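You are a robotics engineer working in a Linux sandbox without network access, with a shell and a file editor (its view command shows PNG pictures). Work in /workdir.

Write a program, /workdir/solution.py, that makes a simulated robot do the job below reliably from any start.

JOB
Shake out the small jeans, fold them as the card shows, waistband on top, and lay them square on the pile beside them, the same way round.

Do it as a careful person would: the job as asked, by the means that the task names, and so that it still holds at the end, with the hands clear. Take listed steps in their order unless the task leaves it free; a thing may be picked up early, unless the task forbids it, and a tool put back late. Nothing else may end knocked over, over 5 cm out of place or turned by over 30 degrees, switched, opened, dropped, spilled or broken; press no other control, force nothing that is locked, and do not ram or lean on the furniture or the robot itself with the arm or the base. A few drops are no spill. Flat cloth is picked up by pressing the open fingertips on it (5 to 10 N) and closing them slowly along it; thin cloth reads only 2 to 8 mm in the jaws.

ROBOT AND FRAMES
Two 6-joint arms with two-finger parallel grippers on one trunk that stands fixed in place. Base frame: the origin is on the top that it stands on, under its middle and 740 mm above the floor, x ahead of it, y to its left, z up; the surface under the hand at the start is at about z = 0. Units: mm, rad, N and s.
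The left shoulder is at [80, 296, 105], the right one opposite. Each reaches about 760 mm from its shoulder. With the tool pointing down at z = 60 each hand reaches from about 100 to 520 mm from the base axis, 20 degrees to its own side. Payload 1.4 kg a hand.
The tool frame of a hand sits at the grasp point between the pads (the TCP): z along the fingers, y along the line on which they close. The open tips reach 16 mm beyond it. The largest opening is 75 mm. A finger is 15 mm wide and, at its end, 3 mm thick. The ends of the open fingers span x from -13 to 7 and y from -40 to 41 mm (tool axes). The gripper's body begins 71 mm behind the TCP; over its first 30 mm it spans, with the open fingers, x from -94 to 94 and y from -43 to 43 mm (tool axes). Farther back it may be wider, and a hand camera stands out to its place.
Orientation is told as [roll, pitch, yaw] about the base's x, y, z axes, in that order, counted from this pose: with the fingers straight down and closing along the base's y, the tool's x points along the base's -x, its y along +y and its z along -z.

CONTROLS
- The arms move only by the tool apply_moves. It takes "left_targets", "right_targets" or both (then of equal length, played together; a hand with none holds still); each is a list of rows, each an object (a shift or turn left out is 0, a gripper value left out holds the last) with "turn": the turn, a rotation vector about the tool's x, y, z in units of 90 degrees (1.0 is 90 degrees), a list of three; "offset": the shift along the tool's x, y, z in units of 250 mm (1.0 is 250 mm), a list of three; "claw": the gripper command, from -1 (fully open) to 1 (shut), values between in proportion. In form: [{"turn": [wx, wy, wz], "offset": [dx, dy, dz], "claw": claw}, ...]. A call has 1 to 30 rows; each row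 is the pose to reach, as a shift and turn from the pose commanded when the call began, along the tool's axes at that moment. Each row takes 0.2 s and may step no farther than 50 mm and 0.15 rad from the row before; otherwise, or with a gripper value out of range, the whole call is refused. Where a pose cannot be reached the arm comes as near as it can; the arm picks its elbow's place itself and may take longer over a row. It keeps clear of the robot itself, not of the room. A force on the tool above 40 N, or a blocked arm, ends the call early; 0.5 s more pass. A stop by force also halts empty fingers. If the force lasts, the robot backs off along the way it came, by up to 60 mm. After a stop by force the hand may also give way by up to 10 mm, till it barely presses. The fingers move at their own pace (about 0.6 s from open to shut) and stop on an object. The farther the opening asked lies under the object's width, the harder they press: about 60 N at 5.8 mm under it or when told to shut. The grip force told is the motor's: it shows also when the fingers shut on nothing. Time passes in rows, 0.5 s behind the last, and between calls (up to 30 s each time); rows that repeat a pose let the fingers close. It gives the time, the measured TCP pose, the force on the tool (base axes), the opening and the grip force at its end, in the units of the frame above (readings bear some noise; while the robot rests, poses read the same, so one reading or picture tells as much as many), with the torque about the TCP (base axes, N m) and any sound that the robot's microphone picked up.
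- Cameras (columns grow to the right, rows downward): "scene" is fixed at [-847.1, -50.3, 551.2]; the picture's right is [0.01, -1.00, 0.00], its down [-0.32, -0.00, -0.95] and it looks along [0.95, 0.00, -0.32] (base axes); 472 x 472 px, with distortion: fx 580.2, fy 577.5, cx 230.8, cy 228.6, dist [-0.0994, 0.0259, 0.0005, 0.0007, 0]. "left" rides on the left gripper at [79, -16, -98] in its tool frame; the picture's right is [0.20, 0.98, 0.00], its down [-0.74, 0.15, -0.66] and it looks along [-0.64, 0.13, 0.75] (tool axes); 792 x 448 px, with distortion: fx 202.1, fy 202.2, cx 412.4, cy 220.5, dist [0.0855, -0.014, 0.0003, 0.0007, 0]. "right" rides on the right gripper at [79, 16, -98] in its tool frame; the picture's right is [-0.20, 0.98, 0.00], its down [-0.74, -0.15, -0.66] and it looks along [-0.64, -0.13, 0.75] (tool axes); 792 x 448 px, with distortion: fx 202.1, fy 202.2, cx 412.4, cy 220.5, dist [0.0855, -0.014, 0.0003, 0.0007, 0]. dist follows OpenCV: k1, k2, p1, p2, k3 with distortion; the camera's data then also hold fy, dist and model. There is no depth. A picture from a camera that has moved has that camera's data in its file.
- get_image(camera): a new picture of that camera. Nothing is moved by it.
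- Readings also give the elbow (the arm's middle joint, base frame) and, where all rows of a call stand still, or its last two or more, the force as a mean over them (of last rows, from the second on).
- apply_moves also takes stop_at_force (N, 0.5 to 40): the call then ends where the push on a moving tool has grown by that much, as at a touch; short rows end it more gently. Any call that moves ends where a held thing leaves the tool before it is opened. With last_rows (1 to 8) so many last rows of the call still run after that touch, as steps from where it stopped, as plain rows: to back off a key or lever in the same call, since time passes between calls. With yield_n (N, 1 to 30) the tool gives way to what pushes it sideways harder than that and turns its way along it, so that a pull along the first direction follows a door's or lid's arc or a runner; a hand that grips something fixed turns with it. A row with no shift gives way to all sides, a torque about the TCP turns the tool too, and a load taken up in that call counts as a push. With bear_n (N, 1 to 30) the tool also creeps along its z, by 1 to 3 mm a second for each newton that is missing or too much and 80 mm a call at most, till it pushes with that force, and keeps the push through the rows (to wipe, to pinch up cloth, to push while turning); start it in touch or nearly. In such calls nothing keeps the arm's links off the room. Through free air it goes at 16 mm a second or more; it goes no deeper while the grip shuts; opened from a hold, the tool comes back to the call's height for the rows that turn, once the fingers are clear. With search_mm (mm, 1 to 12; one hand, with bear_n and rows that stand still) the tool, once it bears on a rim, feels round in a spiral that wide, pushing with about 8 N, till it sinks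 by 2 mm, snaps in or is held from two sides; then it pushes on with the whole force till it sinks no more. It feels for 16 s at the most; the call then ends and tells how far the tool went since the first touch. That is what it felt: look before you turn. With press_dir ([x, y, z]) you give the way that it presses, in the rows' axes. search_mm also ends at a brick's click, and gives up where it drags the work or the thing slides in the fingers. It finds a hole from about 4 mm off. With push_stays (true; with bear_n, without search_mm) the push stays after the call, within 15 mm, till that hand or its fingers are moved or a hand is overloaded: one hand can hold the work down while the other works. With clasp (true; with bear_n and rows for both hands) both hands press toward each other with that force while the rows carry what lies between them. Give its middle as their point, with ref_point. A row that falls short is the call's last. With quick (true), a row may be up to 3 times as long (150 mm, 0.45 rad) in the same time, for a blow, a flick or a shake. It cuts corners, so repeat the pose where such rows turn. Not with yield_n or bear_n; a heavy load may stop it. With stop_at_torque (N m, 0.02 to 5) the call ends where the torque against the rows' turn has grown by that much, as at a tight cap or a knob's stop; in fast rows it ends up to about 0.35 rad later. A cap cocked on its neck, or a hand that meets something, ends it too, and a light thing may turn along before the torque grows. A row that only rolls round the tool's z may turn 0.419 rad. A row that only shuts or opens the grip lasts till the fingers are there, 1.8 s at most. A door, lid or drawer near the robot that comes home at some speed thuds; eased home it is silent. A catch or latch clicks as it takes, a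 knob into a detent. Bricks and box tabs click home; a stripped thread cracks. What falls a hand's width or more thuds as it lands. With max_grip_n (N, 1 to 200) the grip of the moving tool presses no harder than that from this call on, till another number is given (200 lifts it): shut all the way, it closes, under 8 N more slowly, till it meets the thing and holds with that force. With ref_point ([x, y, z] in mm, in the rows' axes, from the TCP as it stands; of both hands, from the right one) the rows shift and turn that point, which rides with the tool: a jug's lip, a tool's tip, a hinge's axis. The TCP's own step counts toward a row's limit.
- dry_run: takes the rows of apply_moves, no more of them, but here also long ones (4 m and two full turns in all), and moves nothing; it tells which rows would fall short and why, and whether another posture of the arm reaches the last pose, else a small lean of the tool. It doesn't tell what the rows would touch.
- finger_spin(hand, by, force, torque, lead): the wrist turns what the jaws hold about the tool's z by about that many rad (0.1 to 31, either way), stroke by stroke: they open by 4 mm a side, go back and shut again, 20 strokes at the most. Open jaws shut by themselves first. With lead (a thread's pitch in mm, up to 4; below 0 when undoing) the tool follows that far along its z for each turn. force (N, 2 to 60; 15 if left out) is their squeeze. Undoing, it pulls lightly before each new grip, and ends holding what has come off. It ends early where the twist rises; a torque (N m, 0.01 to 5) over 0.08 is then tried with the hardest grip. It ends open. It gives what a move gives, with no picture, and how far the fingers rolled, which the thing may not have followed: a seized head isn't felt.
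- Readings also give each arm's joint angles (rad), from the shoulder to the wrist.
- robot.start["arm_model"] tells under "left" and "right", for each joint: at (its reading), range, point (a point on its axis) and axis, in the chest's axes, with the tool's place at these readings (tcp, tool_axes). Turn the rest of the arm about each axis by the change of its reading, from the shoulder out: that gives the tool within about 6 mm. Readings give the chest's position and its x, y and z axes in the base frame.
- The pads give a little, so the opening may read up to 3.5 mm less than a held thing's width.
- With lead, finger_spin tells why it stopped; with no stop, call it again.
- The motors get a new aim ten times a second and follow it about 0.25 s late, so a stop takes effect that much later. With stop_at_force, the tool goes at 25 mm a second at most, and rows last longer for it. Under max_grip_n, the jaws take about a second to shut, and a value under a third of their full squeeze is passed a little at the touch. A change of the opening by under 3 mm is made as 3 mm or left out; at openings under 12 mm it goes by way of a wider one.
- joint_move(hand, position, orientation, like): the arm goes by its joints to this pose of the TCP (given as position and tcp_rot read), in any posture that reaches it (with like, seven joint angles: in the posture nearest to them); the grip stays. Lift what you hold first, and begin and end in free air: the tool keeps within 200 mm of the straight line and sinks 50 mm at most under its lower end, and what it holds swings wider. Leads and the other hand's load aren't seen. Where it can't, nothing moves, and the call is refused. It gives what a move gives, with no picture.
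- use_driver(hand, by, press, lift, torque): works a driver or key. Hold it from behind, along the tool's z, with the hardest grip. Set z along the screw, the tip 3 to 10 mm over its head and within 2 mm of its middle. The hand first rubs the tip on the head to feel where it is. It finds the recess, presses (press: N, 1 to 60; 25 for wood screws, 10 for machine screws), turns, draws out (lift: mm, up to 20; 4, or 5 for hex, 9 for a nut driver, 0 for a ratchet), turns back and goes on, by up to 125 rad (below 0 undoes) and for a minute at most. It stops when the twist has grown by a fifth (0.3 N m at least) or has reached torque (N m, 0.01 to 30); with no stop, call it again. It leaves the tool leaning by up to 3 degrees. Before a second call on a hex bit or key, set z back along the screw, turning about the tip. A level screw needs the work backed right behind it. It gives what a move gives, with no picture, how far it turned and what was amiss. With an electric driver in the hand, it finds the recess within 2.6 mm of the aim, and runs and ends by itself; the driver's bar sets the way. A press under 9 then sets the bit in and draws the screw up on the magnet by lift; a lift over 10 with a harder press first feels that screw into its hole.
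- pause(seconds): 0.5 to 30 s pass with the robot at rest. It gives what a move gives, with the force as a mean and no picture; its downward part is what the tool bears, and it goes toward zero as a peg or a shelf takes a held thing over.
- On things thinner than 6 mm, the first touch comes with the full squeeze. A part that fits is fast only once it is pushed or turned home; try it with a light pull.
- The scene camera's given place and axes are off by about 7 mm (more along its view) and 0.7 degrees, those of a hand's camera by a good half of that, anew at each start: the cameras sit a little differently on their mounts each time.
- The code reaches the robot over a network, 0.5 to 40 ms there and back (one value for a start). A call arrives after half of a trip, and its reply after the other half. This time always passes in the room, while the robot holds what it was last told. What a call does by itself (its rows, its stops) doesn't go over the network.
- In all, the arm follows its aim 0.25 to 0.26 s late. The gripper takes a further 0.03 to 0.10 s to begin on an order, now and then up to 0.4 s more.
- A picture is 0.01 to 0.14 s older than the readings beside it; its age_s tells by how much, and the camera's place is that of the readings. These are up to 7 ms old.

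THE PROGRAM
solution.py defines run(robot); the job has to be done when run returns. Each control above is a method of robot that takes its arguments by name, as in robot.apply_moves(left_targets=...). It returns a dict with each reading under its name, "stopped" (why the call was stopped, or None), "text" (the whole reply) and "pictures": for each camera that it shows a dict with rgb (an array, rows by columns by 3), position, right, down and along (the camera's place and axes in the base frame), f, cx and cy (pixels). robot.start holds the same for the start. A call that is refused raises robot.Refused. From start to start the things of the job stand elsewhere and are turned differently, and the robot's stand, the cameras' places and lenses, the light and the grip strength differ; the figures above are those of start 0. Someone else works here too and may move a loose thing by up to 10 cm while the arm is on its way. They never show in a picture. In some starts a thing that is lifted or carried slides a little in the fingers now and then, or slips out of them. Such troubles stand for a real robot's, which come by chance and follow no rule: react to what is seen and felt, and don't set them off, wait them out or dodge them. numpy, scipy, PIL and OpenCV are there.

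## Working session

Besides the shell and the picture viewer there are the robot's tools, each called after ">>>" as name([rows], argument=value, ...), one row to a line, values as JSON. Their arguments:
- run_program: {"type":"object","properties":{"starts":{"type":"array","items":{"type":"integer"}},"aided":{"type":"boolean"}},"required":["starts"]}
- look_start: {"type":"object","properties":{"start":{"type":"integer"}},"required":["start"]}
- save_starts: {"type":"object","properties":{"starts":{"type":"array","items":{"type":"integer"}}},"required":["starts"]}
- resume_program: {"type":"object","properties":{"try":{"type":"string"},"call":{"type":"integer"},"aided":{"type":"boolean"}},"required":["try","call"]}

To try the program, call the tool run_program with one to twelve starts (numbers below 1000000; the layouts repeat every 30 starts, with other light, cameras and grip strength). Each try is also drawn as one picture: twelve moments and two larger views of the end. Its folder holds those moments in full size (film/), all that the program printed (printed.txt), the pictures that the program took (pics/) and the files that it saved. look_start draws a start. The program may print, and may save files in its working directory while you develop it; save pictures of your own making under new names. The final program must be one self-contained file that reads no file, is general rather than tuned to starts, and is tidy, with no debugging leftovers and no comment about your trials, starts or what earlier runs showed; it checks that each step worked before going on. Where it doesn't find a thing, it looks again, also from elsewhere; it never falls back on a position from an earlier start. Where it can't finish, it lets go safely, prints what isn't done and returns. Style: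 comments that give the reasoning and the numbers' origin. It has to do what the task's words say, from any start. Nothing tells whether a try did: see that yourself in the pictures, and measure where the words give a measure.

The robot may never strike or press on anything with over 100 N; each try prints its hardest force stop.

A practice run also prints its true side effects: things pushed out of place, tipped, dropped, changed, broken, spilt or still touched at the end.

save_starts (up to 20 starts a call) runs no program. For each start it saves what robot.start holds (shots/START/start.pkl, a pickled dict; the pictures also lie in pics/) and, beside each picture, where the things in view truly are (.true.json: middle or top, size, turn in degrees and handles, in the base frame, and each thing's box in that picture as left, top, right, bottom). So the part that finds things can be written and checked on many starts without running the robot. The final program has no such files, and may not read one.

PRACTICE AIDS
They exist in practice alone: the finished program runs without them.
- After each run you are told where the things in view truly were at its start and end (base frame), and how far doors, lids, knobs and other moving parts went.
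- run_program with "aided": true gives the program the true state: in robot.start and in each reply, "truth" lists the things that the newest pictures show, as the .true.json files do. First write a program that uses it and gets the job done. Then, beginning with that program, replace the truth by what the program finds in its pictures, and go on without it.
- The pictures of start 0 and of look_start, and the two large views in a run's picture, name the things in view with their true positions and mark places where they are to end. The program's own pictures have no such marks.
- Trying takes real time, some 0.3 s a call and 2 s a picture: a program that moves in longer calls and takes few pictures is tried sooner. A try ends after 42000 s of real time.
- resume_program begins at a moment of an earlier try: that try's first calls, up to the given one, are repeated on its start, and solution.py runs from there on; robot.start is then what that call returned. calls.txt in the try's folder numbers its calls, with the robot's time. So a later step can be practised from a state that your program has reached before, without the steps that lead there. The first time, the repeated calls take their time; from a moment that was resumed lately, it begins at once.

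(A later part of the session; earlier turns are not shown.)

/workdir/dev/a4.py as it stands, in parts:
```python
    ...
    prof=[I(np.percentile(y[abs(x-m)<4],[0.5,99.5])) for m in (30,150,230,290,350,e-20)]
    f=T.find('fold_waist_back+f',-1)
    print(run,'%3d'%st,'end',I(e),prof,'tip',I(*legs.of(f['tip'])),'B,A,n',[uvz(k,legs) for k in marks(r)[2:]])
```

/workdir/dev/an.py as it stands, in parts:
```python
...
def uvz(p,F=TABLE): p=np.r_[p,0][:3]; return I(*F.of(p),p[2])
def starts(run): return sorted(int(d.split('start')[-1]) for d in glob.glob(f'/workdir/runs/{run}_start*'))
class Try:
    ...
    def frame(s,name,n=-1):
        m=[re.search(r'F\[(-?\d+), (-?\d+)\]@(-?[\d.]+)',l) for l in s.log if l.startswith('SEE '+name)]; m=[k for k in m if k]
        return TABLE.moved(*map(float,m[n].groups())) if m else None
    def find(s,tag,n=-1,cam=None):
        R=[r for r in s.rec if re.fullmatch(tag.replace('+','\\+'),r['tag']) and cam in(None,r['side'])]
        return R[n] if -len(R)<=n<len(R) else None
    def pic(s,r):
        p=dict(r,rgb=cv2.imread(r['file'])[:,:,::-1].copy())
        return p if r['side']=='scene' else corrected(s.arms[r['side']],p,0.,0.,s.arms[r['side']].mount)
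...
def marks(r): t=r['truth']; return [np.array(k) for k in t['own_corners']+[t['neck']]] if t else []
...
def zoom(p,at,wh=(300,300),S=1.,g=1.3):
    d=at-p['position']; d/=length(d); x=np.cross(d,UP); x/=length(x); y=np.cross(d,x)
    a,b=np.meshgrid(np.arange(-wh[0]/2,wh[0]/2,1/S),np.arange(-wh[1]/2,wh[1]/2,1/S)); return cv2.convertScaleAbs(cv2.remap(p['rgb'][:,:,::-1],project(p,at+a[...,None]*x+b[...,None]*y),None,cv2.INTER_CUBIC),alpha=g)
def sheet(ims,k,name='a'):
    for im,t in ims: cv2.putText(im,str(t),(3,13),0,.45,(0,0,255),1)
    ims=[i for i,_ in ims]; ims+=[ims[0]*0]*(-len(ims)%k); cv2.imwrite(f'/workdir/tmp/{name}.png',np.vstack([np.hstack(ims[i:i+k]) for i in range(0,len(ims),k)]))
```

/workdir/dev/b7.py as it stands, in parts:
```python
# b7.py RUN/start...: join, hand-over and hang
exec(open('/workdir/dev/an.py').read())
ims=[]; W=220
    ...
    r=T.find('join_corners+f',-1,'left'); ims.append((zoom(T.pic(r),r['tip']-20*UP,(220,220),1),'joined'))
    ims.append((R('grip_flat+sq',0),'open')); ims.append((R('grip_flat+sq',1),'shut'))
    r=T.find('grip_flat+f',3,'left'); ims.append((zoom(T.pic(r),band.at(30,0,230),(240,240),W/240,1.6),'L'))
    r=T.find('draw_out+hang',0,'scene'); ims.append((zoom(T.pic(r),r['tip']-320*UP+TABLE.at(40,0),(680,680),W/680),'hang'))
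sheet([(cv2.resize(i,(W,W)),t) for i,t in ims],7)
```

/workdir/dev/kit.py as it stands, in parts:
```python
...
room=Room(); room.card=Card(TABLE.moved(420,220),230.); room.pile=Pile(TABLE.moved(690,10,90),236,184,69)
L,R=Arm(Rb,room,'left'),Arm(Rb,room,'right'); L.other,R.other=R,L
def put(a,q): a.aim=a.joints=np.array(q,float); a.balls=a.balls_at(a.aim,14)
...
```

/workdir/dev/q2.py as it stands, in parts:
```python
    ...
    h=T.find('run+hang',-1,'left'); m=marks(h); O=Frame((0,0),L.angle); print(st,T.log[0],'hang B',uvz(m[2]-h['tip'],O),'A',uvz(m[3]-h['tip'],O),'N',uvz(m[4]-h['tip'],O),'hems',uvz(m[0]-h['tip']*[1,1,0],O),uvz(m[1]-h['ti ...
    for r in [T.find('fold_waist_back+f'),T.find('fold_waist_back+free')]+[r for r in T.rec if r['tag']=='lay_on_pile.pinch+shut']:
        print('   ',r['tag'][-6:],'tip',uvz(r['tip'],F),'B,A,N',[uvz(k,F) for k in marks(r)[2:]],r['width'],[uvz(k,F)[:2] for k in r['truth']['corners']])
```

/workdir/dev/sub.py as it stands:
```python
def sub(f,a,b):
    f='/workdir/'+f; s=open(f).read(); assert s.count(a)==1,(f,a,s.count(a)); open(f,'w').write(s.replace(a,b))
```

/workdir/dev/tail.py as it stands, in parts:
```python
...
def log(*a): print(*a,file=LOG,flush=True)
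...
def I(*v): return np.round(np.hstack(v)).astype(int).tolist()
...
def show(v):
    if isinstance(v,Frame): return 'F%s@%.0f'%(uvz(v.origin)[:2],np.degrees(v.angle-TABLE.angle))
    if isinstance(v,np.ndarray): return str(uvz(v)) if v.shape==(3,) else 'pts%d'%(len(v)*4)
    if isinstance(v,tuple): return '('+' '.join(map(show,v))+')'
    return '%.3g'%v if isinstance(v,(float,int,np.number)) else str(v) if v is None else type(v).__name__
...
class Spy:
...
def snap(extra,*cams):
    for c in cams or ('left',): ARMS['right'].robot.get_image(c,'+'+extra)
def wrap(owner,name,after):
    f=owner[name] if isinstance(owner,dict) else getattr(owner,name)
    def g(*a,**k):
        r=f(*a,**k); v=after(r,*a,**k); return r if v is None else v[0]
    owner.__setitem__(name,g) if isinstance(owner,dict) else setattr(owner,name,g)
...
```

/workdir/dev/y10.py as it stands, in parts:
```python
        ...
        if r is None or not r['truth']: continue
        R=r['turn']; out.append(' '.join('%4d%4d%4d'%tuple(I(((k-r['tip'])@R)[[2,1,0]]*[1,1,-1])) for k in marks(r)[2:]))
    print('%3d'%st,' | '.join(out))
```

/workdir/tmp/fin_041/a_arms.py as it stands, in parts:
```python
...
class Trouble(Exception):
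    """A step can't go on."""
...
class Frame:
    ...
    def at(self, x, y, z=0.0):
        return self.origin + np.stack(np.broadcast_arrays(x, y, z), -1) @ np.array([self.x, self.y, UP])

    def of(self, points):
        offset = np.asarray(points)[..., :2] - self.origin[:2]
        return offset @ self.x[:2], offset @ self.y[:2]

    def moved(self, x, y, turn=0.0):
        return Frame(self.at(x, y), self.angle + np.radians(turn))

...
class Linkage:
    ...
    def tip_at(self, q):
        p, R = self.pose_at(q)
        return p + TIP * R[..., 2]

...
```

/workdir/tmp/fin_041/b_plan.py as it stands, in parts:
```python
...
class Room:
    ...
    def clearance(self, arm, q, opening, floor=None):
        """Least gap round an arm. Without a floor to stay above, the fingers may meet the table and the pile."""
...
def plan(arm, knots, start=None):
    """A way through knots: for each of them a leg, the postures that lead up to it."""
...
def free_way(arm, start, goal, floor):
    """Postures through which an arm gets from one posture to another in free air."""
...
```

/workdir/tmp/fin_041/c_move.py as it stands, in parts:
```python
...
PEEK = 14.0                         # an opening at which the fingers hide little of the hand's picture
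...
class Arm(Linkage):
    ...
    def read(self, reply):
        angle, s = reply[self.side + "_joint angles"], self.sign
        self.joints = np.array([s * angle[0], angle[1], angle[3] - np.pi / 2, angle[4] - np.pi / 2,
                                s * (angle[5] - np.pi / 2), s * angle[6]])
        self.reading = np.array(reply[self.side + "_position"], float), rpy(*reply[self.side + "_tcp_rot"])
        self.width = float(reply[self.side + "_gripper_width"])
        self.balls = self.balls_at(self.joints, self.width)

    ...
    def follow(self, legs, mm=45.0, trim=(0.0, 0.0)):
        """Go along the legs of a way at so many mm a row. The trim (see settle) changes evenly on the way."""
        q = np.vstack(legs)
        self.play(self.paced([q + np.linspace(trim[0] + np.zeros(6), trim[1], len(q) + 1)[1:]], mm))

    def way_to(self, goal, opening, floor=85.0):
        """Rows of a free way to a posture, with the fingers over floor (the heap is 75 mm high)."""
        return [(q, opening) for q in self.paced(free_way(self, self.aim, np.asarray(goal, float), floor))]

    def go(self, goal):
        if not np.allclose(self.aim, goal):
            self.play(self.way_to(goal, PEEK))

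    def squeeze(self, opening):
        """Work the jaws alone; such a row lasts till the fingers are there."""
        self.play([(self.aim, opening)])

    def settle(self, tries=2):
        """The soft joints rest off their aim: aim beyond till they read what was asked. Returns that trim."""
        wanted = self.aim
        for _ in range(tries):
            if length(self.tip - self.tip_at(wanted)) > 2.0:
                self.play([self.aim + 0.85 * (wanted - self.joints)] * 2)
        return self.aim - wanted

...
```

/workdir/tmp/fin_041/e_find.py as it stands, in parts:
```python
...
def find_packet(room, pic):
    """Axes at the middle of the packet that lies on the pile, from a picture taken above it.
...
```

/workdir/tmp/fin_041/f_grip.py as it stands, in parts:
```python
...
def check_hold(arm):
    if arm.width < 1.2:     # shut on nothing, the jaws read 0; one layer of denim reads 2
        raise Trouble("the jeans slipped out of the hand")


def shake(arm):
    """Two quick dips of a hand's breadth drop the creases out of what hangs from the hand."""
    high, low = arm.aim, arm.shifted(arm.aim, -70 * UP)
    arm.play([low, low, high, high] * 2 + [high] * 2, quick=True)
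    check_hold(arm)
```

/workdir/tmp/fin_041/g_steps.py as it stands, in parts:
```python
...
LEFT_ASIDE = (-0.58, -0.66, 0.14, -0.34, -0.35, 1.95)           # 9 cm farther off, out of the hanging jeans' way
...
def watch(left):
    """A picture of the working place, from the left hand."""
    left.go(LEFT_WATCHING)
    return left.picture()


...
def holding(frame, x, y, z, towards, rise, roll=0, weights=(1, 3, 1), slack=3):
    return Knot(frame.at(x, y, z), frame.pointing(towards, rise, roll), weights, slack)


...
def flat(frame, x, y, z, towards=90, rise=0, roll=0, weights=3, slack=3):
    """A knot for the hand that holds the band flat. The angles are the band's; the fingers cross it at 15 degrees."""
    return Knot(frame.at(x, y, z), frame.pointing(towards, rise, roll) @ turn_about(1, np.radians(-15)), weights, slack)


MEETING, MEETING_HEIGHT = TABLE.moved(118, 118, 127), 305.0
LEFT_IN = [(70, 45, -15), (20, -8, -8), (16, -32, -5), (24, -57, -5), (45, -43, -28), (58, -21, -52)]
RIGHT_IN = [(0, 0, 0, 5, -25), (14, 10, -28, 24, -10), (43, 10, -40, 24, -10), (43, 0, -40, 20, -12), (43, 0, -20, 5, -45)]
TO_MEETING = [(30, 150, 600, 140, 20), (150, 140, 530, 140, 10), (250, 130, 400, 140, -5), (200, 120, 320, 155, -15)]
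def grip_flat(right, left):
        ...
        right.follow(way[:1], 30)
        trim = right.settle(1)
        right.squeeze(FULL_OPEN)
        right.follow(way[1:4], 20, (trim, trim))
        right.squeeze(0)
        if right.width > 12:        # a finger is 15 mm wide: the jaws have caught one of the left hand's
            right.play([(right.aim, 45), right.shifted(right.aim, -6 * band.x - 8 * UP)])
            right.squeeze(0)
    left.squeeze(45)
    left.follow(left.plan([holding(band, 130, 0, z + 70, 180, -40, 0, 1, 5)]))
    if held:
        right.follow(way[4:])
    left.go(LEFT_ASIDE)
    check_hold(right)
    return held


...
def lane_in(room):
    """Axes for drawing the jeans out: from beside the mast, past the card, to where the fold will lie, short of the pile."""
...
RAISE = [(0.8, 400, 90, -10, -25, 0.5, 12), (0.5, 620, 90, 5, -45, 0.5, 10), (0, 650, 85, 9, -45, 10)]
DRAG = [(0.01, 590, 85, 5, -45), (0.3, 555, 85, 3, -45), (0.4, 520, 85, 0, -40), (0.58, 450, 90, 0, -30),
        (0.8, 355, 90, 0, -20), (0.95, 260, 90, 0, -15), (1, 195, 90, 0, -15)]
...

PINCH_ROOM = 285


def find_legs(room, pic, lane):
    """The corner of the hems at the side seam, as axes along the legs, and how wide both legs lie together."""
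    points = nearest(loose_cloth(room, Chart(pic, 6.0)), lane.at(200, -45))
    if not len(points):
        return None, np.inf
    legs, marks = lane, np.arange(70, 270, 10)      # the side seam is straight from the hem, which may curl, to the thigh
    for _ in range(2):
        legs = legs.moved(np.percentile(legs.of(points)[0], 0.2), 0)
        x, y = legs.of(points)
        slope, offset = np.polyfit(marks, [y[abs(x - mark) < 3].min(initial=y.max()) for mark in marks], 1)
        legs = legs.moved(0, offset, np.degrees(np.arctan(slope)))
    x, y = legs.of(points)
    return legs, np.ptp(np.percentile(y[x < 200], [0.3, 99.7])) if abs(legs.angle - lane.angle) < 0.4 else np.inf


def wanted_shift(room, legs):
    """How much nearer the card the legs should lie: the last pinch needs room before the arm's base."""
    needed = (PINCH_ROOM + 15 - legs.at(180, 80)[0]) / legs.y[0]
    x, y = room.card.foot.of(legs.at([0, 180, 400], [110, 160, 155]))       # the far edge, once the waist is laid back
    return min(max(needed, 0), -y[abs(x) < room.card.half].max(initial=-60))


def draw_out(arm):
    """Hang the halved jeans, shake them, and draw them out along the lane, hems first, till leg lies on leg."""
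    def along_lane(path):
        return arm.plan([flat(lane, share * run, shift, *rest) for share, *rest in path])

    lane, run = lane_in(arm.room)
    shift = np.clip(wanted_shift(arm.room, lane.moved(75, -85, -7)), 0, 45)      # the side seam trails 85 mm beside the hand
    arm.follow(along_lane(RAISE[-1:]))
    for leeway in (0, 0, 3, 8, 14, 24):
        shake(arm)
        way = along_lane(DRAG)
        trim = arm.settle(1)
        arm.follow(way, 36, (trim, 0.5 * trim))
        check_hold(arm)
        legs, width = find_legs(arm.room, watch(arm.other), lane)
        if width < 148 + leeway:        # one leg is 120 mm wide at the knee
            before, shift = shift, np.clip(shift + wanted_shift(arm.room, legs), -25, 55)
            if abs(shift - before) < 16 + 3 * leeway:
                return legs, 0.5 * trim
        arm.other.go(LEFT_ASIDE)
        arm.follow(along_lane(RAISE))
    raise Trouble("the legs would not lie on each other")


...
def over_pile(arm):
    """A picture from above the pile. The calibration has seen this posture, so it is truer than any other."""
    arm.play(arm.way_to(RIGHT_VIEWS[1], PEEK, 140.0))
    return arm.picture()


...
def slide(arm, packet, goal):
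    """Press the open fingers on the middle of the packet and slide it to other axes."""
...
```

View /workdir/tmp/a.png

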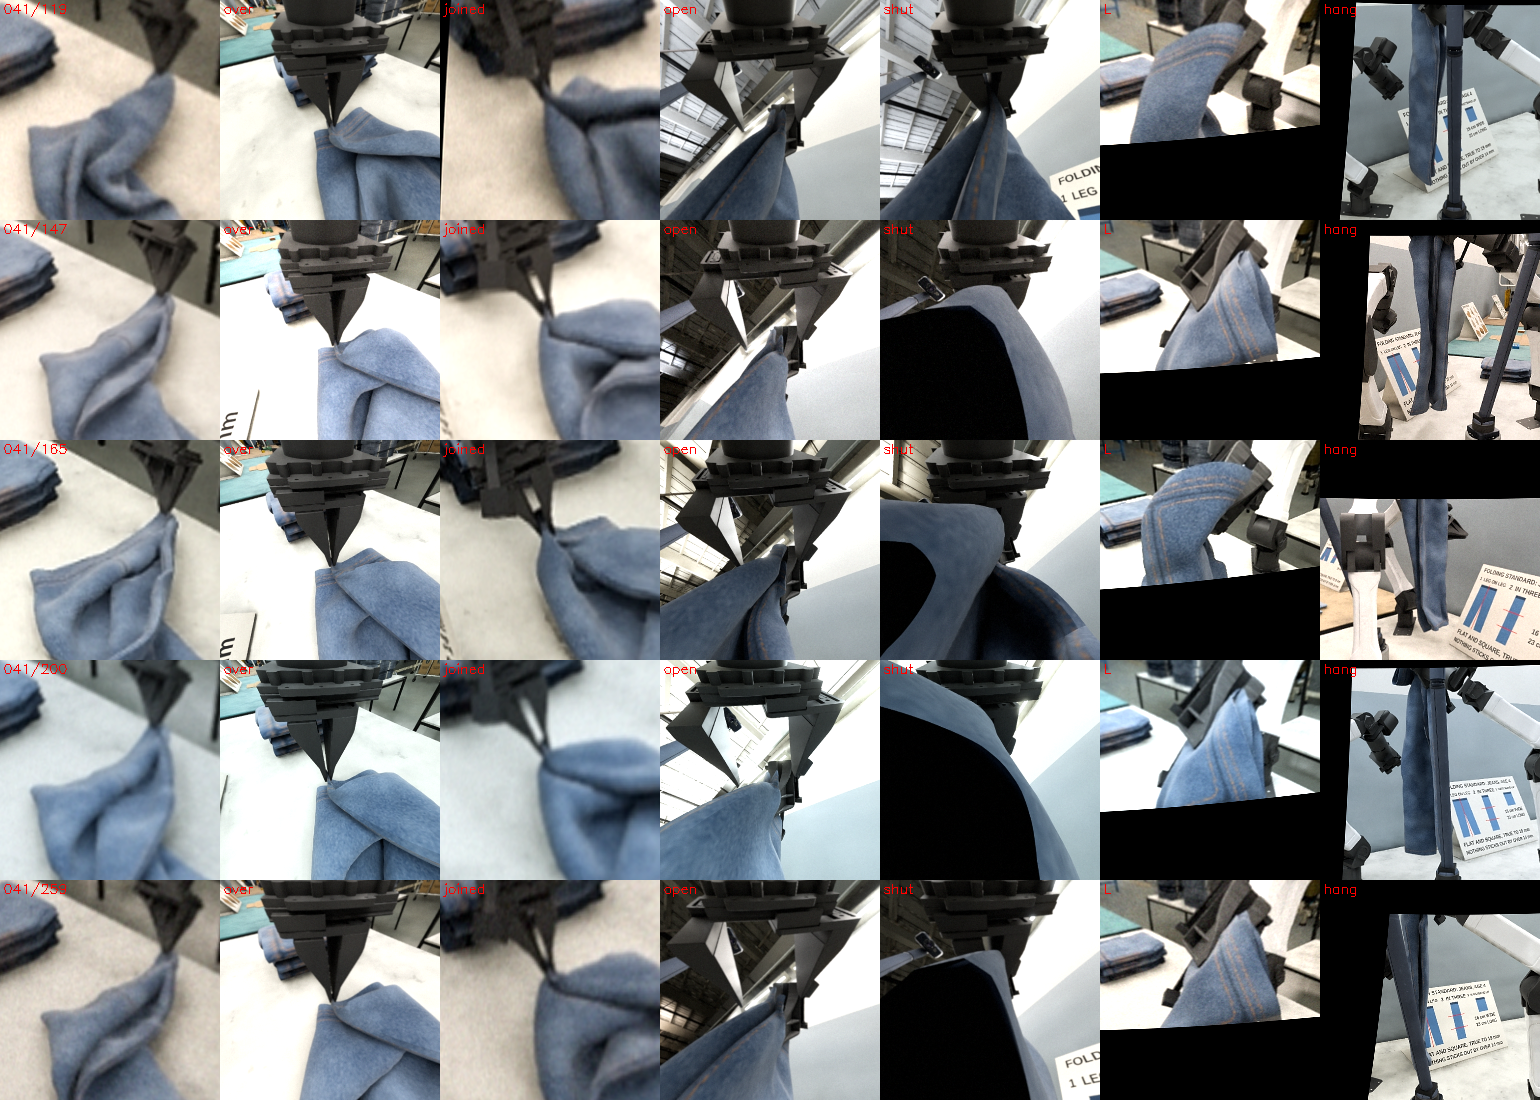

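View /workdir/tmp/b.png

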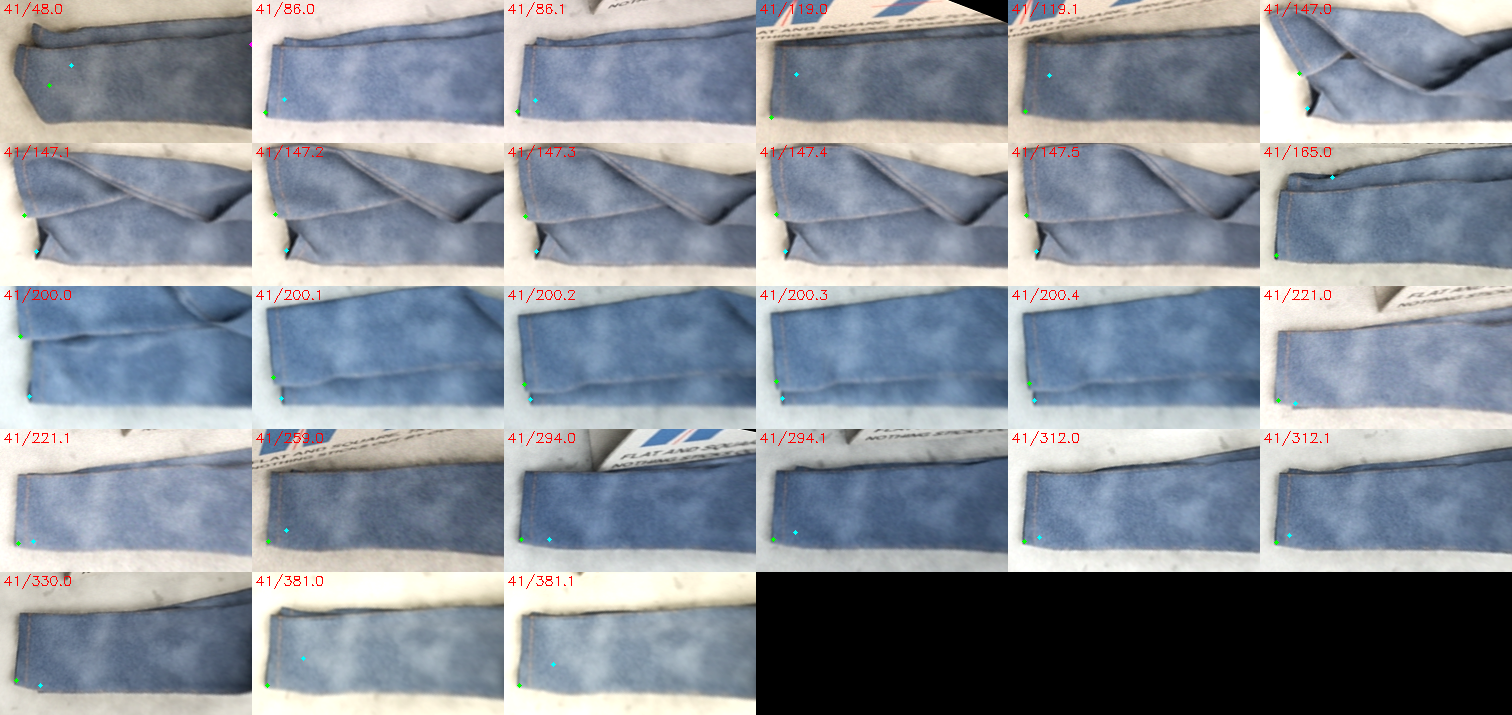

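```bash
cd /workdir && cat > dev/b8.py <<'E'
# b8.py RUN/start...: drag end and fold-back from the left camera
exec(open('/workdir/dev/an.py').read())
ims=[]
for a in sys.argv[1:]:
    T=Try(*a.split('/')); legs=T.frame('find_legs')
    for tag,n in (('draw_out',-1),('fold_waist_back+f',0),('fold_waist_back+f',1),('fold_waist_back+free',0)):
        r=T.find(tag,n,'left'); ims.append((zoom(T.pic(r),legs.at(270,60,60),(380,290),1),a+' '+tag[-6:]))
        print(a,tag[-6:],'tip',uvz(r['tip'],legs),[uvz(k,legs) for k in marks(r)[2:]])
sheet(ims,4)
E
python3 dev/b8.py 041/119 041/165 041/200 041/259
```

```text
041/119 aw_out tip [397, 75, 196] [[383, 21, 253], [383, 42, 255], [458, 31, 190]]
041/119 back+f tip [277, 123, 94] [[222, 71, 122], [222, 83, 106], [240, 83, 33]]
041/119 back+f tip [237, 90, 31] [[183, 36, 59], [182, 50, 41], [194, 110, 12]]
041/119 k+free tip [257, 25, 139] [[170, 47, 26], [170, 68, 13], [193, 111, 12]]
041/165 aw_out tip [421, 114, 194] [[417, 78, 246], [406, 73, 253], [473, 109, 205]]
041/165 back+f tip [276, 122, 94] [[222, 99, 120], [226, 79, 117], [227, 126, 32]]
041/165 back+f tip [237, 90, 32] [[180, 66, 53], [187, 47, 52], [205, 128, 7]]
041/165 k+free tip [259, 25, 141] [[189, 55, 38], [195, 26, 18], [206, 128, 10]]
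041/200 aw_out tip [422, 152, 196] [[406, 117, 256], [383, 128, 235], [366, 191, 193]]
041/200 back+f tip [278, 122, 96] [[221, 85, 122], [225, 95, 93], [238, 152, 41]]
041/200 back+f tip [238, 89, 33] [[179, 53, 59], [199, 54, 22], [216, 151, 15]]
041/200 k+free tip [261, 27, 140] [[188, 39, 42], [205, 47, 13], [216, 146, 15]]
041/259 aw_out tip [432, 112, 197] [[418, 76, 252], [410, 76, 251], [370, 158, 212]]
041/259 back+f tip [279, 121, 95] [[231, 86, 121], [229, 83, 113], [229, 150, 41]]
041/259 back+f tip [239, 87, 31] [[189, 53, 53], [189, 49, 46], [190, 154, 14]]
041/259 k+free tip [257, 25, 137] [[185, 51, 22], [189, 44, 13], [190, 156, 13]]
```

View /workdir/tmp/a.png

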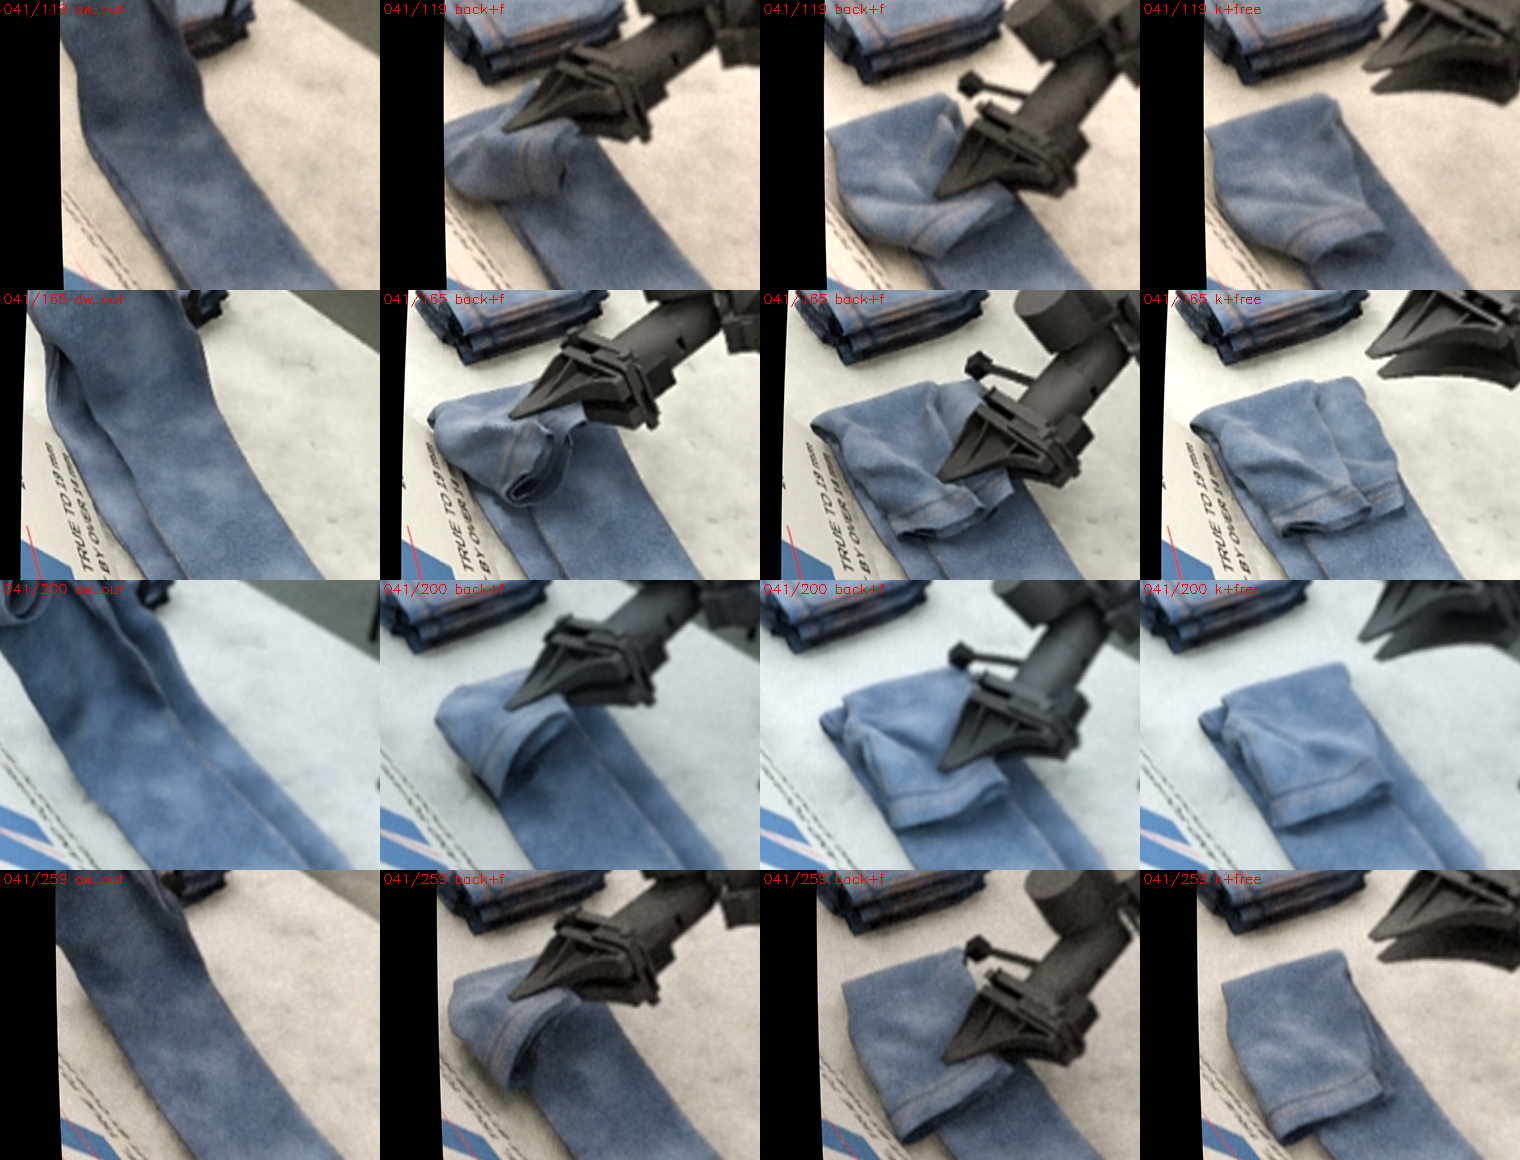

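```bash
cd /workdir && cat > dev/b9.py <<'E'
exec(open('/workdir/dev/an.py').read())
for run in sys.argv[1:]:
  for st in starts(run):
    T=Try(run,st); o=[]
    for tag,n in (('f',0),('f',1),('sq',0),('sq',1),('f',3)):
        r=T.find('grip_flat+'+tag,n,'left'); o.append('%4d%4d%4d'%tuple(np.array(uvz(marks(r)[4],MEETING))-[0,0,305]) if r and r['truth'] else ' '*12)
    h=T.find('draw_out+hang',0,'scene'); f=T.find('draw_out+f',0,'left'); g=T.find('grip_flat+sq',1,'left')
    y=lambda r:round(((marks(r)[4]-r['tip'])@r['turn'])[1]) if r and r['truth'] else None
    print('%3d'%st,' |'.join(o),'| com',g['truth'] and uvz(g['truth']['centre'],MEETING)[:2],y(f),y(h))
E
python3 dev/b9.py 040 041
```

```text
 34   65 -45 -58 | 107  -3  12 | 107  -1  11 | 108   0  11 |  84  75 -32 | com [21, 1] 65 69
 61   63 -51 -66 | 107   1  -4 | 107   1  -4 | 108   3  -4 |  96  52 -28 | com [11, -8] 51 53
 85   77 -36 -60 | 108  -1  16 | 109  -1  15 | 110   1  15 |  78  75 -49 | com [16, -8] 84 83
 97   72 -31 -75 | 111  -8   4 | 112  -7   3 | 112  -5   3 |  80  67 -51 | com [10, -12] 74 71
126   61 -54 -44 |  87  -4   5 |  88  -4   5 |  88  -3   5 |  27 -43 -37 | com [28, -1] -16 -16
159   62 -43 -60 | 105  -2   3 | 105  -4   3 | 105  -2   3 |  77  64 -49 | com [23, -9] 65 67
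188   62 -35 -60 | 106   1  12 | 105   0  12 | 106   2  12 |  76  75 -51 | com [11, -6] 78 79
223   50 -60 -57 |  80 -25  -2 |  82 -24  -2 |  85 -22  -3 |  90  43 -38 | com [7, -15] 42 38
250   72 -22 -88 | 114  -8  -9 | 113  -8  -9 | 115  -6  -9 |  88  58 -54 | com [5, -9] 68 68
287   60 -41 -45 |  82  -1  14 |  82  -1  15 |  83   0  14 |  43  67 -60 | com [17, -6] 69 70
316   67 -34 -55 |  94  -2  19 |  95   0  19 |  96   0  18 |  63  67 -59 | com [17, -14] 72 71
358   58 -46 -73 | 105 -12   1 | 105 -11   1 | 105  -8   0 |  72  73 -62 | com [8, -10] 82 86
 48   60 -57 -53 | 101  -6   9 | 101  -5   8 | 102  -4   8 |  35 -54   3 | com [17, -13] -47 -41
 86   67 -33 -68 | 107  -5   2 | 109  -4   2 | 109  -3   1 |  92  63 -40 | com [11, -5] 59 62
119   78 -29 -29 |  78  -1  43 |  78  -1  44 |  78  -1  43 |   0 -58 -34 | com [31, 1] -36 -38
147   60 -38 -70 | 106   4  -1 | 108   5  -2 | 109   5  -2 |  80  73 -54 | com [12, -8] 75 77
165   56 -60 -42 |  83  -6   0 |  84  -3  -1 |  86  -3  -1 |  41 -42 -10 | com [26, -13] -28 -29
200   66 -15 -89 | 108  -1 -10 | 111   0 -11 | 112   1 -11 |  84  57 -49 | com [14, -3] 66 66
221   82   1 -54 | 100   3  33 | 101   3  32 | 101   4  32 |  25 -55 -13 | com [27, -2] -36 -37
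259   64 -50 -67 | 110  -5   9 | 110  -5   9 | 110  -3   9 |  83  71 -50 | com [25, 1] 80 83
294   83   4 -40 |  90   2  31 |  90   3  31 |  90   3  30 |   9 -58 -44 | com [42, -3] -21 -21
312   77 -10 -72 | 108   0   4 | 107  -1   5 | 108   2   4 |  69  68 -55 | com [6, -10] 72 73
330   71 -25 -66 |  99  -4   6 |  99  -2   6 | 100  -1   6 |  79  61 -35 | com [8, -7] 67 66
381   57 -52 -68 |  98 -15   6 |  99 -13   5 | 101 -12   4 |  69  70 -61 | com [11, -9] 74 76
```

```bash
cd /workdir && cat > tmp/ed.py <<'E'
exec(open('/workdir/dev/sub.py').read())
g='fin/g_steps.py'
sub(g,'''    left.squeeze(45)
    left.follow(left.plan([holding(band, 130, 0, z + 70, 180, -40, 0, 1, 5)]))
''','''    left.squeeze(20 if held else 45)
    left.follow(left.plan([holding(band, x, y, z + up, 180, rise, 0, 2, 2) for x, y, up, rise in LEFT_OUT]), 25)
''')
sub(g,"RIGHT_IN = [","LEFT_OUT = [(72, 22, -16, -52), (88, 58, -4, -50), (130, 60, 70, -40)]\nRIGHT_IN = [")
sub(g,'''    """The corner of the hems at the side seam, as axes along the legs, and how wide both legs lie together."""''',
'''    """The corner of the hems at the side seam, as axes along the legs; how wide both legs lie together; and how much
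    farther from the robot the lower leg lies than the upper one."""''')
sub(g,"        return None, np.inf\n","        return None, np.inf, 0.0\n")
sub(g,'''    x, y = legs.of(points)
    return legs, np.ptp(np.percentile(y[x < 200], [0.3, 99.7])) if abs(legs.angle - lane.angle) < 0.4 else np.inf
''','''    x, y = legs.of(points)
    if abs(legs.angle - lane.angle) > 0.4:
        return None, np.inf, 0.0
    width = np.ptp(np.percentile(y[x < 200], [0.3, 99.7]))
    upper = np.clip(y[x < x.min() + 14].max() - HEM, 0, width - KNEE)       # the upper leg's hem lies out beyond the other
    return legs, width, width - KNEE - 2 * upper
''')
sub(g,"PINCH_ROOM = 285\n","PINCH_ROOM = 285\nHEM, KNEE = 104, 112\n")
s=open('/workdir/'+g).read(); a=s.index("    def along_lane(path):"); b=s.index('    raise Trouble("the legs would not')
s=s[:a]+'''    def along_lane(path):
        return arm.plan([flat(lane, share * run, shift, z, towards + turn, *rest) for share, z, towards, *rest in path])

    (lane, run), turn = lane_in(arm.room), FIRST_TURN
    shift = np.clip(wanted_shift(arm.room, lane.moved(75, -85, -7)), 0, 45)      # the side seam trails 85 mm beside the hand
    arm.follow(along_lane(RAISE[-1:]))
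    for leeway in (0, 3, 8, 14, 24, 45):
        shake(arm)
        way = along_lane(DRAG)
        trim = arm.settle(1)
        arm.follow(way, 36, (trim, 0.5 * trim))
        check_hold(arm)
        legs, width, apart = find_legs(arm.room, watch(arm.other), lane)
        if width < 175:
            before, shift = shift, np.clip(shift + wanted_shift(arm.room, legs), -25, 55)
            if width < KNEE + 20 + leeway and abs(shift - before) < 16 + 2 * leeway:
                return legs, 0.5 * trim
        turn = np.clip(turn + 0.7 * apart, -25, 25)
        arm.other.go(LEFT_ASIDE)
        arm.follow(along_lane(RAISE))
'''+s[b:]; s=s.replace("HEM, KNEE = 104, 112\n","HEM, KNEE = 104, 112\nFIRST_TURN = 0\n"); open('/workdir/'+g,'w').write(s)
E
python3 tmp/ed.py; cat > dev/x15.py <<'E'


wrap(Arm,'squeeze',lambda r,a,w:(log('SQ',a.side,w,a.width),snap('sq','left','right') if a.side=='right' else None)[3:] or None)
wrap(G,'wanted_shift',lambda r,*a:log('SEE wanted_shift',show(r)))
SLIDE_FORCE=[3,7][N%2]
TURNS=[0,20,-20] if N%2 else [0,-20,20]
_draw_out=draw_out
def draw_out(arm):
    global FIRST_TURN
    lane,run=lane_in(arm.room); shift=np.clip(wanted_shift(arm.room, lane.moved(75, -85, -7)), 0, 45); seen=[]
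    def along(path,turn): return arm.plan([flat(lane, share * run, shift, z, towards + turn, *rest) for share, z, towards, *rest in path])
    arm.follow(along(RAISE[-1:],0))
    for turn,nxt in zip(TURNS,TURNS[1:]+[None]):
        shake(arm); way=along(DRAG,turn); trim=arm.settle(1); arm.follow(way,36,(trim,.5*trim))
        _,w,ap=find_legs(arm.room,watch(arm.other),lane); log('TURN',turn,show(w),show(ap)); seen.append((w,turn))
        if nxt is None: nxt=FIRST_TURN=min(seen)[1]
        arm.other.go(LEFT_ASIDE); arm.follow(along(RAISE,nxt))
    return _draw_out(arm)
def after_run():
    log('END',REC[-1]['truth']); a=ARMS['right']
    if REC[-1]['tag']!='inspect': return
    P=a.room.pile.middle
    def rel(f): return I(*P.of(f.origin),np.degrees(f.angle-P.angle))
    def look():
        f=find_packet(a.room,over_pile(a)); log('PACKET',rel(f),[(uvz(k['centre'],P),k['yaw']) for k in REC[-1]['pile']]); return f
    for d in ((0,32,0),(0,-32,0)) if N%4<2 else ((30,0,0),(0,0,25)):
        f=look(); g=f.moved(*d); log('GOAL',rel(g)); slide(a,f,g); snap('up')
    look()
_inspect=inspect
def inspect(a):
    try: _inspect(a)
    except Trouble as t: print(t)
E
cat dev/fakesee.py | grep -n "find_legs"; sed -i 's/^\(def find_legs.*return .*\),\( *1[0-9][0-9]\.\?\) *$/\1,\2,0/' dev/fakesee.py;  grep -n "find_legs" dev/fakesee.py; dev/mk.sh tail x15; C=140 dev/dry.sh 147 200 | grep  "==\|grip_flat\|plan draw\|plan fold\|Error\|cpu\|Trouble" | tail -42
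```

```text
16:def find_legs(room,pic,lane): STATE['legs']=lane.moved(95,lane.of(ARMS['right'].tip)[1]-105,-5); return STATE['legs'],140.
16:def find_legs(room,pic,lane): STATE['legs']=lane.moved(95,lane.of(ARMS['right'].tip)[1]-105,-5); return STATE['legs'],140.,0
  plan draw_out gap [33] tip [0, 0, 0, 0, 0, 0, 0, 0] turn ['3/2/2', '4/2/4', '3/1/2', '2/0/1', '1/2/2', '2/2/2', '4/1/4', '8/1/8']
  plan draw_out gap [42] tip [0, 0, 0, 0] turn ['3/2/4', '6/3/6', '3/7/8', '12/0/12']
  plan draw_out gap [67] tip [0, 0, 0, 0, 0, 0, 0, 0] turn ['2/2/2', '6/3/7', '2/1/1', '1/1/1', '1/1/2', '1/3/3', '3/2/3', '7/1/7']
  plan draw_out gap [66] tip [0, 0, 0, 0] turn ['2/3/4', '4/12/11', '3/9/9', '3/0/3']
  plan draw_out gap [21] tip [0, 0, 0, 0, 0, 0, 0, 0] turn ['3/1/3', '3/3/5', '4/1/4', '2/2/3', '0/1/1', '5/2/6', '8/6/11', '11/10/14']
  plan draw_out gap [30] tip [0, 0, 0, 0] turn ['2/3/4', '8/1/8', '3/7/8', '12/0/12']
  plan draw_out gap [74] tip [0, 0] turn ['0/1/0', '12/2/12']
  plan draw_out gap [66] tip [0, 0, 0, 0, 0, 0, 0, 0] turn ['2/2/2', '6/3/6', '2/1/1', '1/1/1', '1/1/2', '1/3/3', '3/2/3', '7/1/7']
  plan draw_out gap [74] tip [0, 0, 0, 0] turn ['4/1/4', '4/7/7', '2/8/8', '13/1/13']
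  plan draw_out gap [66] tip [0, 0, 0, 0, 0, 0, 0, 0] turn ['2/2/2', '6/3/7', '2/1/1', '1/1/1', '1/1/2', '1/3/2', '3/2/3', '7/1/7']
  plan draw_out gap [73] tip [0, 0, 0, 0] turn ['4/0/4', '4/7/7', '2/8/8', '13/1/13']
  plan draw_out gap [66] tip [0, 0, 0, 0, 0, 0, 0, 0] turn ['2/2/2', '6/3/7', '2/1/1', '1/1/1', '1/1/2', '1/3/2', '3/2/3', '7/1/7']
  plan draw_out gap [73] tip [0, 0, 0, 0] turn ['4/0/4', '4/7/7', '2/8/8', '13/1/13']
  plan draw_out gap [66] tip [0, 0, 0, 0, 0, 0, 0, 0] turn ['2/2/2', '6/3/7', '2/1/1', '1/1/1', '1/1/2', '1/3/2', '3/2/3', '7/1/7']
  plan fold_waist_back gap [9] tip [0, 0, 0, 0, 0, 0, 0, 0] turn ['1/4/4', '19/17/24', '12/8/12', '2/1/2', '1/1/1', '4/3/2', '2/1/2', '2/1/2
  plan fold_waist_back gap [23] tip [0, 0, 0, 0] turn ['2/4/4', '1/4/5', '6/4/5', '6/4/7']
  move after_run r 11 t 285.6 cpu 0.0 wall 48 tip [732, 29, 346] err [0, 0, 0] F [0, 0, 1] w 14.0 
cpu 46.8
== 200
  plan grip_flat gap [107] tip [0, 0, 1, 0, 0, 0] turn ['1/2/2', '2/4/4', '6/5/5', '3/7/7', '3/7/7', '1/8/8']
  plan grip_flat gap [59] tip [0, 0, 0, 0, 0, 0] turn ['1/1/2', '1/0/1', '1/0/1', '3/1/3', '0/1/1', '2/1/2']
  plan grip_flat gap [60] tip [0, 0, 0, 0, 0, 0] turn ['5/9/9', '2/4/5', '6/4/6', '4/2/4', '3/2/3', '3/1/3']
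  plan grip_flat gap [4] tip [0, 0, 0, 15] turn ['1/4/4', '1/8/9', '3/12/13', '32/57/46']
  plan draw_out gap [111] tip [0, 0] turn ['4/2/4', '7/2/7']
  plan draw_out gap [67] tip [0, 0, 0, 0, 0, 0, 0, 0] turn ['3/2/2', '4/2/4', '3/1/2', '1/1/2', '1/2/2', '2/2/2', '4/1/4', '6/1/6']
  plan draw_out gap [72] tip [0, 0, 0, 0] turn ['4/2/4', '6/2/7', '3/8/8', '11/0/11']
  plan draw_out gap [68] tip [0, 0, 0, 0, 0, 0, 0, 0] turn ['2/2/2', '5/3/6', '2/1/1', '1/1/1', '1/1/2', '1/3/2', '3/2/3', '7/1/7']
  plan draw_out gap [74] tip [0, 0, 0, 0] turn ['2/3/4', '4/11/11', '3/9/9', '3/0/3']
  plan draw_out gap [54] tip [0, 0, 0, 0, 0, 0, 0, 0] turn ['3/1/3', '4/3/5', '4/2/4', '3/2/3', '1/1/1', '6/3/6', '9/7/11', '11/9/14']
  plan draw_out gap [63] tip [0, 0, 0, 0] turn ['2/3/4', '7/1/7', '3/7/8', '11/0/11']
  plan draw_out gap [73] tip [0, 0] turn ['0/1/1', '11/2/11']
  plan draw_out gap [67] tip [0, 0, 0, 0, 0, 0, 0, 0] turn ['3/2/3', '5/3/6', '2/1/1', '1/1/1', '1/1/2', '1/3/2', '3/2/3', '7/1/7']
  plan draw_out gap [75] tip [0, 0, 0, 0] turn ['4/0/4', '4/7/7', '2/8/8', '12/0/12']
  plan draw_out gap [68] tip [0, 0, 0, 0, 0, 0, 0, 0] turn ['2/2/2', '5/3/6', '2/1/1', '1/1/1', '1/1/2', '1/3/2', '3/2/3', '7/1/7']
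  plan draw_out gap [75] tip [0, 0, 0, 0] turn ['4/0/4', '4/7/7', '2/8/8', '12/0/12']
  plan draw_out gap [68] tip [0, 0, 0, 0, 0, 0, 0, 0] turn ['2/2/2', '5/3/6', '2/1/1', '1/1/1', '1/1/2', '1/3/2', '3/2/3', '7/1/7']
  plan draw_out gap [75] tip [0, 0, 0, 0] turn ['4/0/4', '4/7/7', '2/8/8', '12/0/12']
  plan draw_out gap [68] tip [0, 0, 0, 0, 0, 0, 0, 0] turn ['2/2/2', '5/3/6', '2/1/1', '1/1/1', '1/1/2', '1/3/2', '3/2/3', '7/1/7']
  plan fold_waist_back gap [23] tip [0, 0, 0, 0, 0, 0, 0, 0] turn ['2/5/5', '15/7/16', '7/1/7', '0/0/0', '1/2/2', '3/3/2', '2/1/2', '2/2/2']
  plan fold_waist_back gap [23] tip [0, 0, 0, 0] turn ['1/4/4', '1/4/4', '7/4/5', '6/5/8']
  move after_run r 12 t 287.3 cpu 0.0 wall 50 tip [732, 29, 346] err [0, 0, 0] F [0, 0, 0] w 14.0 
cpu 48.3
```

```bash
cd /workdir && cat dev/kit.py; cat > tmp/t.py <<'E'
exec(open('/workdir/dev/kit.py').read())
band,z=MEETING,MEETING_HEIGHT
put(L,np.array(LEFT_ASIDE))
w=plan(R,[holding(band,0,0,z,50,-15,0,8,1)]+[flat(band, x, y, z + up, towards, 5, roll, 20, 1) for x, y, up, towards, roll in RIGHT_IN]); put(R,w[4][-1])
w=plan(L,[holding(band, x, 0, z + up, 180, rise, 0, 60, 1) for x, up, rise in LEFT_IN]); q0=w[-1][-1]
for out in ([(72,22,-16,180,-52),(88,58,-4,180,-50),(100,50,45,180,-50)],[(72,22,-16,185,-54),(86,56,-4,190,-56),(100,50,50,180,-55)],[(72,22,-16,180,-55),(86,56,-4,180,-58),(100,50,50,180,-58)],[(72,22,-16,180,-55),(86,56,-4,180,-58),(100,45,45,180,-58),(120,0,75,180,-48)]):
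    put(L,q0); ks=[holding(band,x,y,z+up,t,r,0,2,2) for x,y,up,t,r in out]; w=L.plan(ks)
    print([round(L.room.clearance(L,l,20.).min()) for l in w],[l[-1].round(2).tolist() for l in w][-1]); put(L,w[-1][-1]); print(len(free_way(L,L.aim,np.array(LEFT_ASIDE),85)),[uvz(L.tip_at(q),band) for q,_ in L.way_to(LEFT_ASIDE,PEEK)][:5])
E
python3 tmp/t.py
```

```text
exec(open('/workdir/dev/an.py').read())
import time
class Rb: start=pickle.load(open('/workdir/shots/0/start.pkl','rb'))
room=Room(); room.card=Card(TABLE.moved(420,220),230.); room.pile=Pile(TABLE.moved(690,10,90),236,184,69)
L,R=Arm(Rb,room,'left'),Arm(Rb,room,'right'); L.other,R.other=R,L
def put(a,q): a.aim=a.joints=np.array(q,float); a.balls=a.balls_at(a.aim,14)
put(L,LEFT_ASIDE)
def err(q,k,a=R): return I(length(a.tip_at(q)-k.tip),np.degrees(length(rotvec(a.pose_at(q)[1].T@k.turn))),room.clearance(a,q,12.))
[82, 58, 22] [-0.96, -0.47, -0.26, -0.09, 0.42, 0.53]
1 [[110, 29, 345], [121, 10, 341], [134, -8, 339], [148, -25, 337], [163, -41, 337]]
[82, 63, 20] [-1.03, -0.46, -0.29, -0.09, 0.32, 0.46]
1 [[110, 29, 350], [121, 10, 347], [134, -9, 345], [148, -26, 343], [163, -41, 342]]
[82, 61, 20] [-1.04, -0.46, -0.29, -0.09, 0.32, 0.49]
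1 [[110, 29, 351], [121, 10, 347], [134, -9, 345], [148, -26, 343], [163, -41, 343]]
[82, 61, 25, 22] [-0.79, -0.41, -0.4, -0.09, 0.36, 0.61]
1 [[133, -16, 374], [147, -31, 369], [161, -44, 365], [176, -56, 361], [191, -66, 358]]
```

```bash
cd /workdir && sed -i 's/^LEFT_OUT = .*/LEFT_OUT = [(72, 22, -16, -55), (86, 56, -4, -58), (100, 45, 45, -58), (120, 0, 75, -48)]/' fin/g_steps.py && dev/mk.sh tail x15
```

```text
(no output)
```

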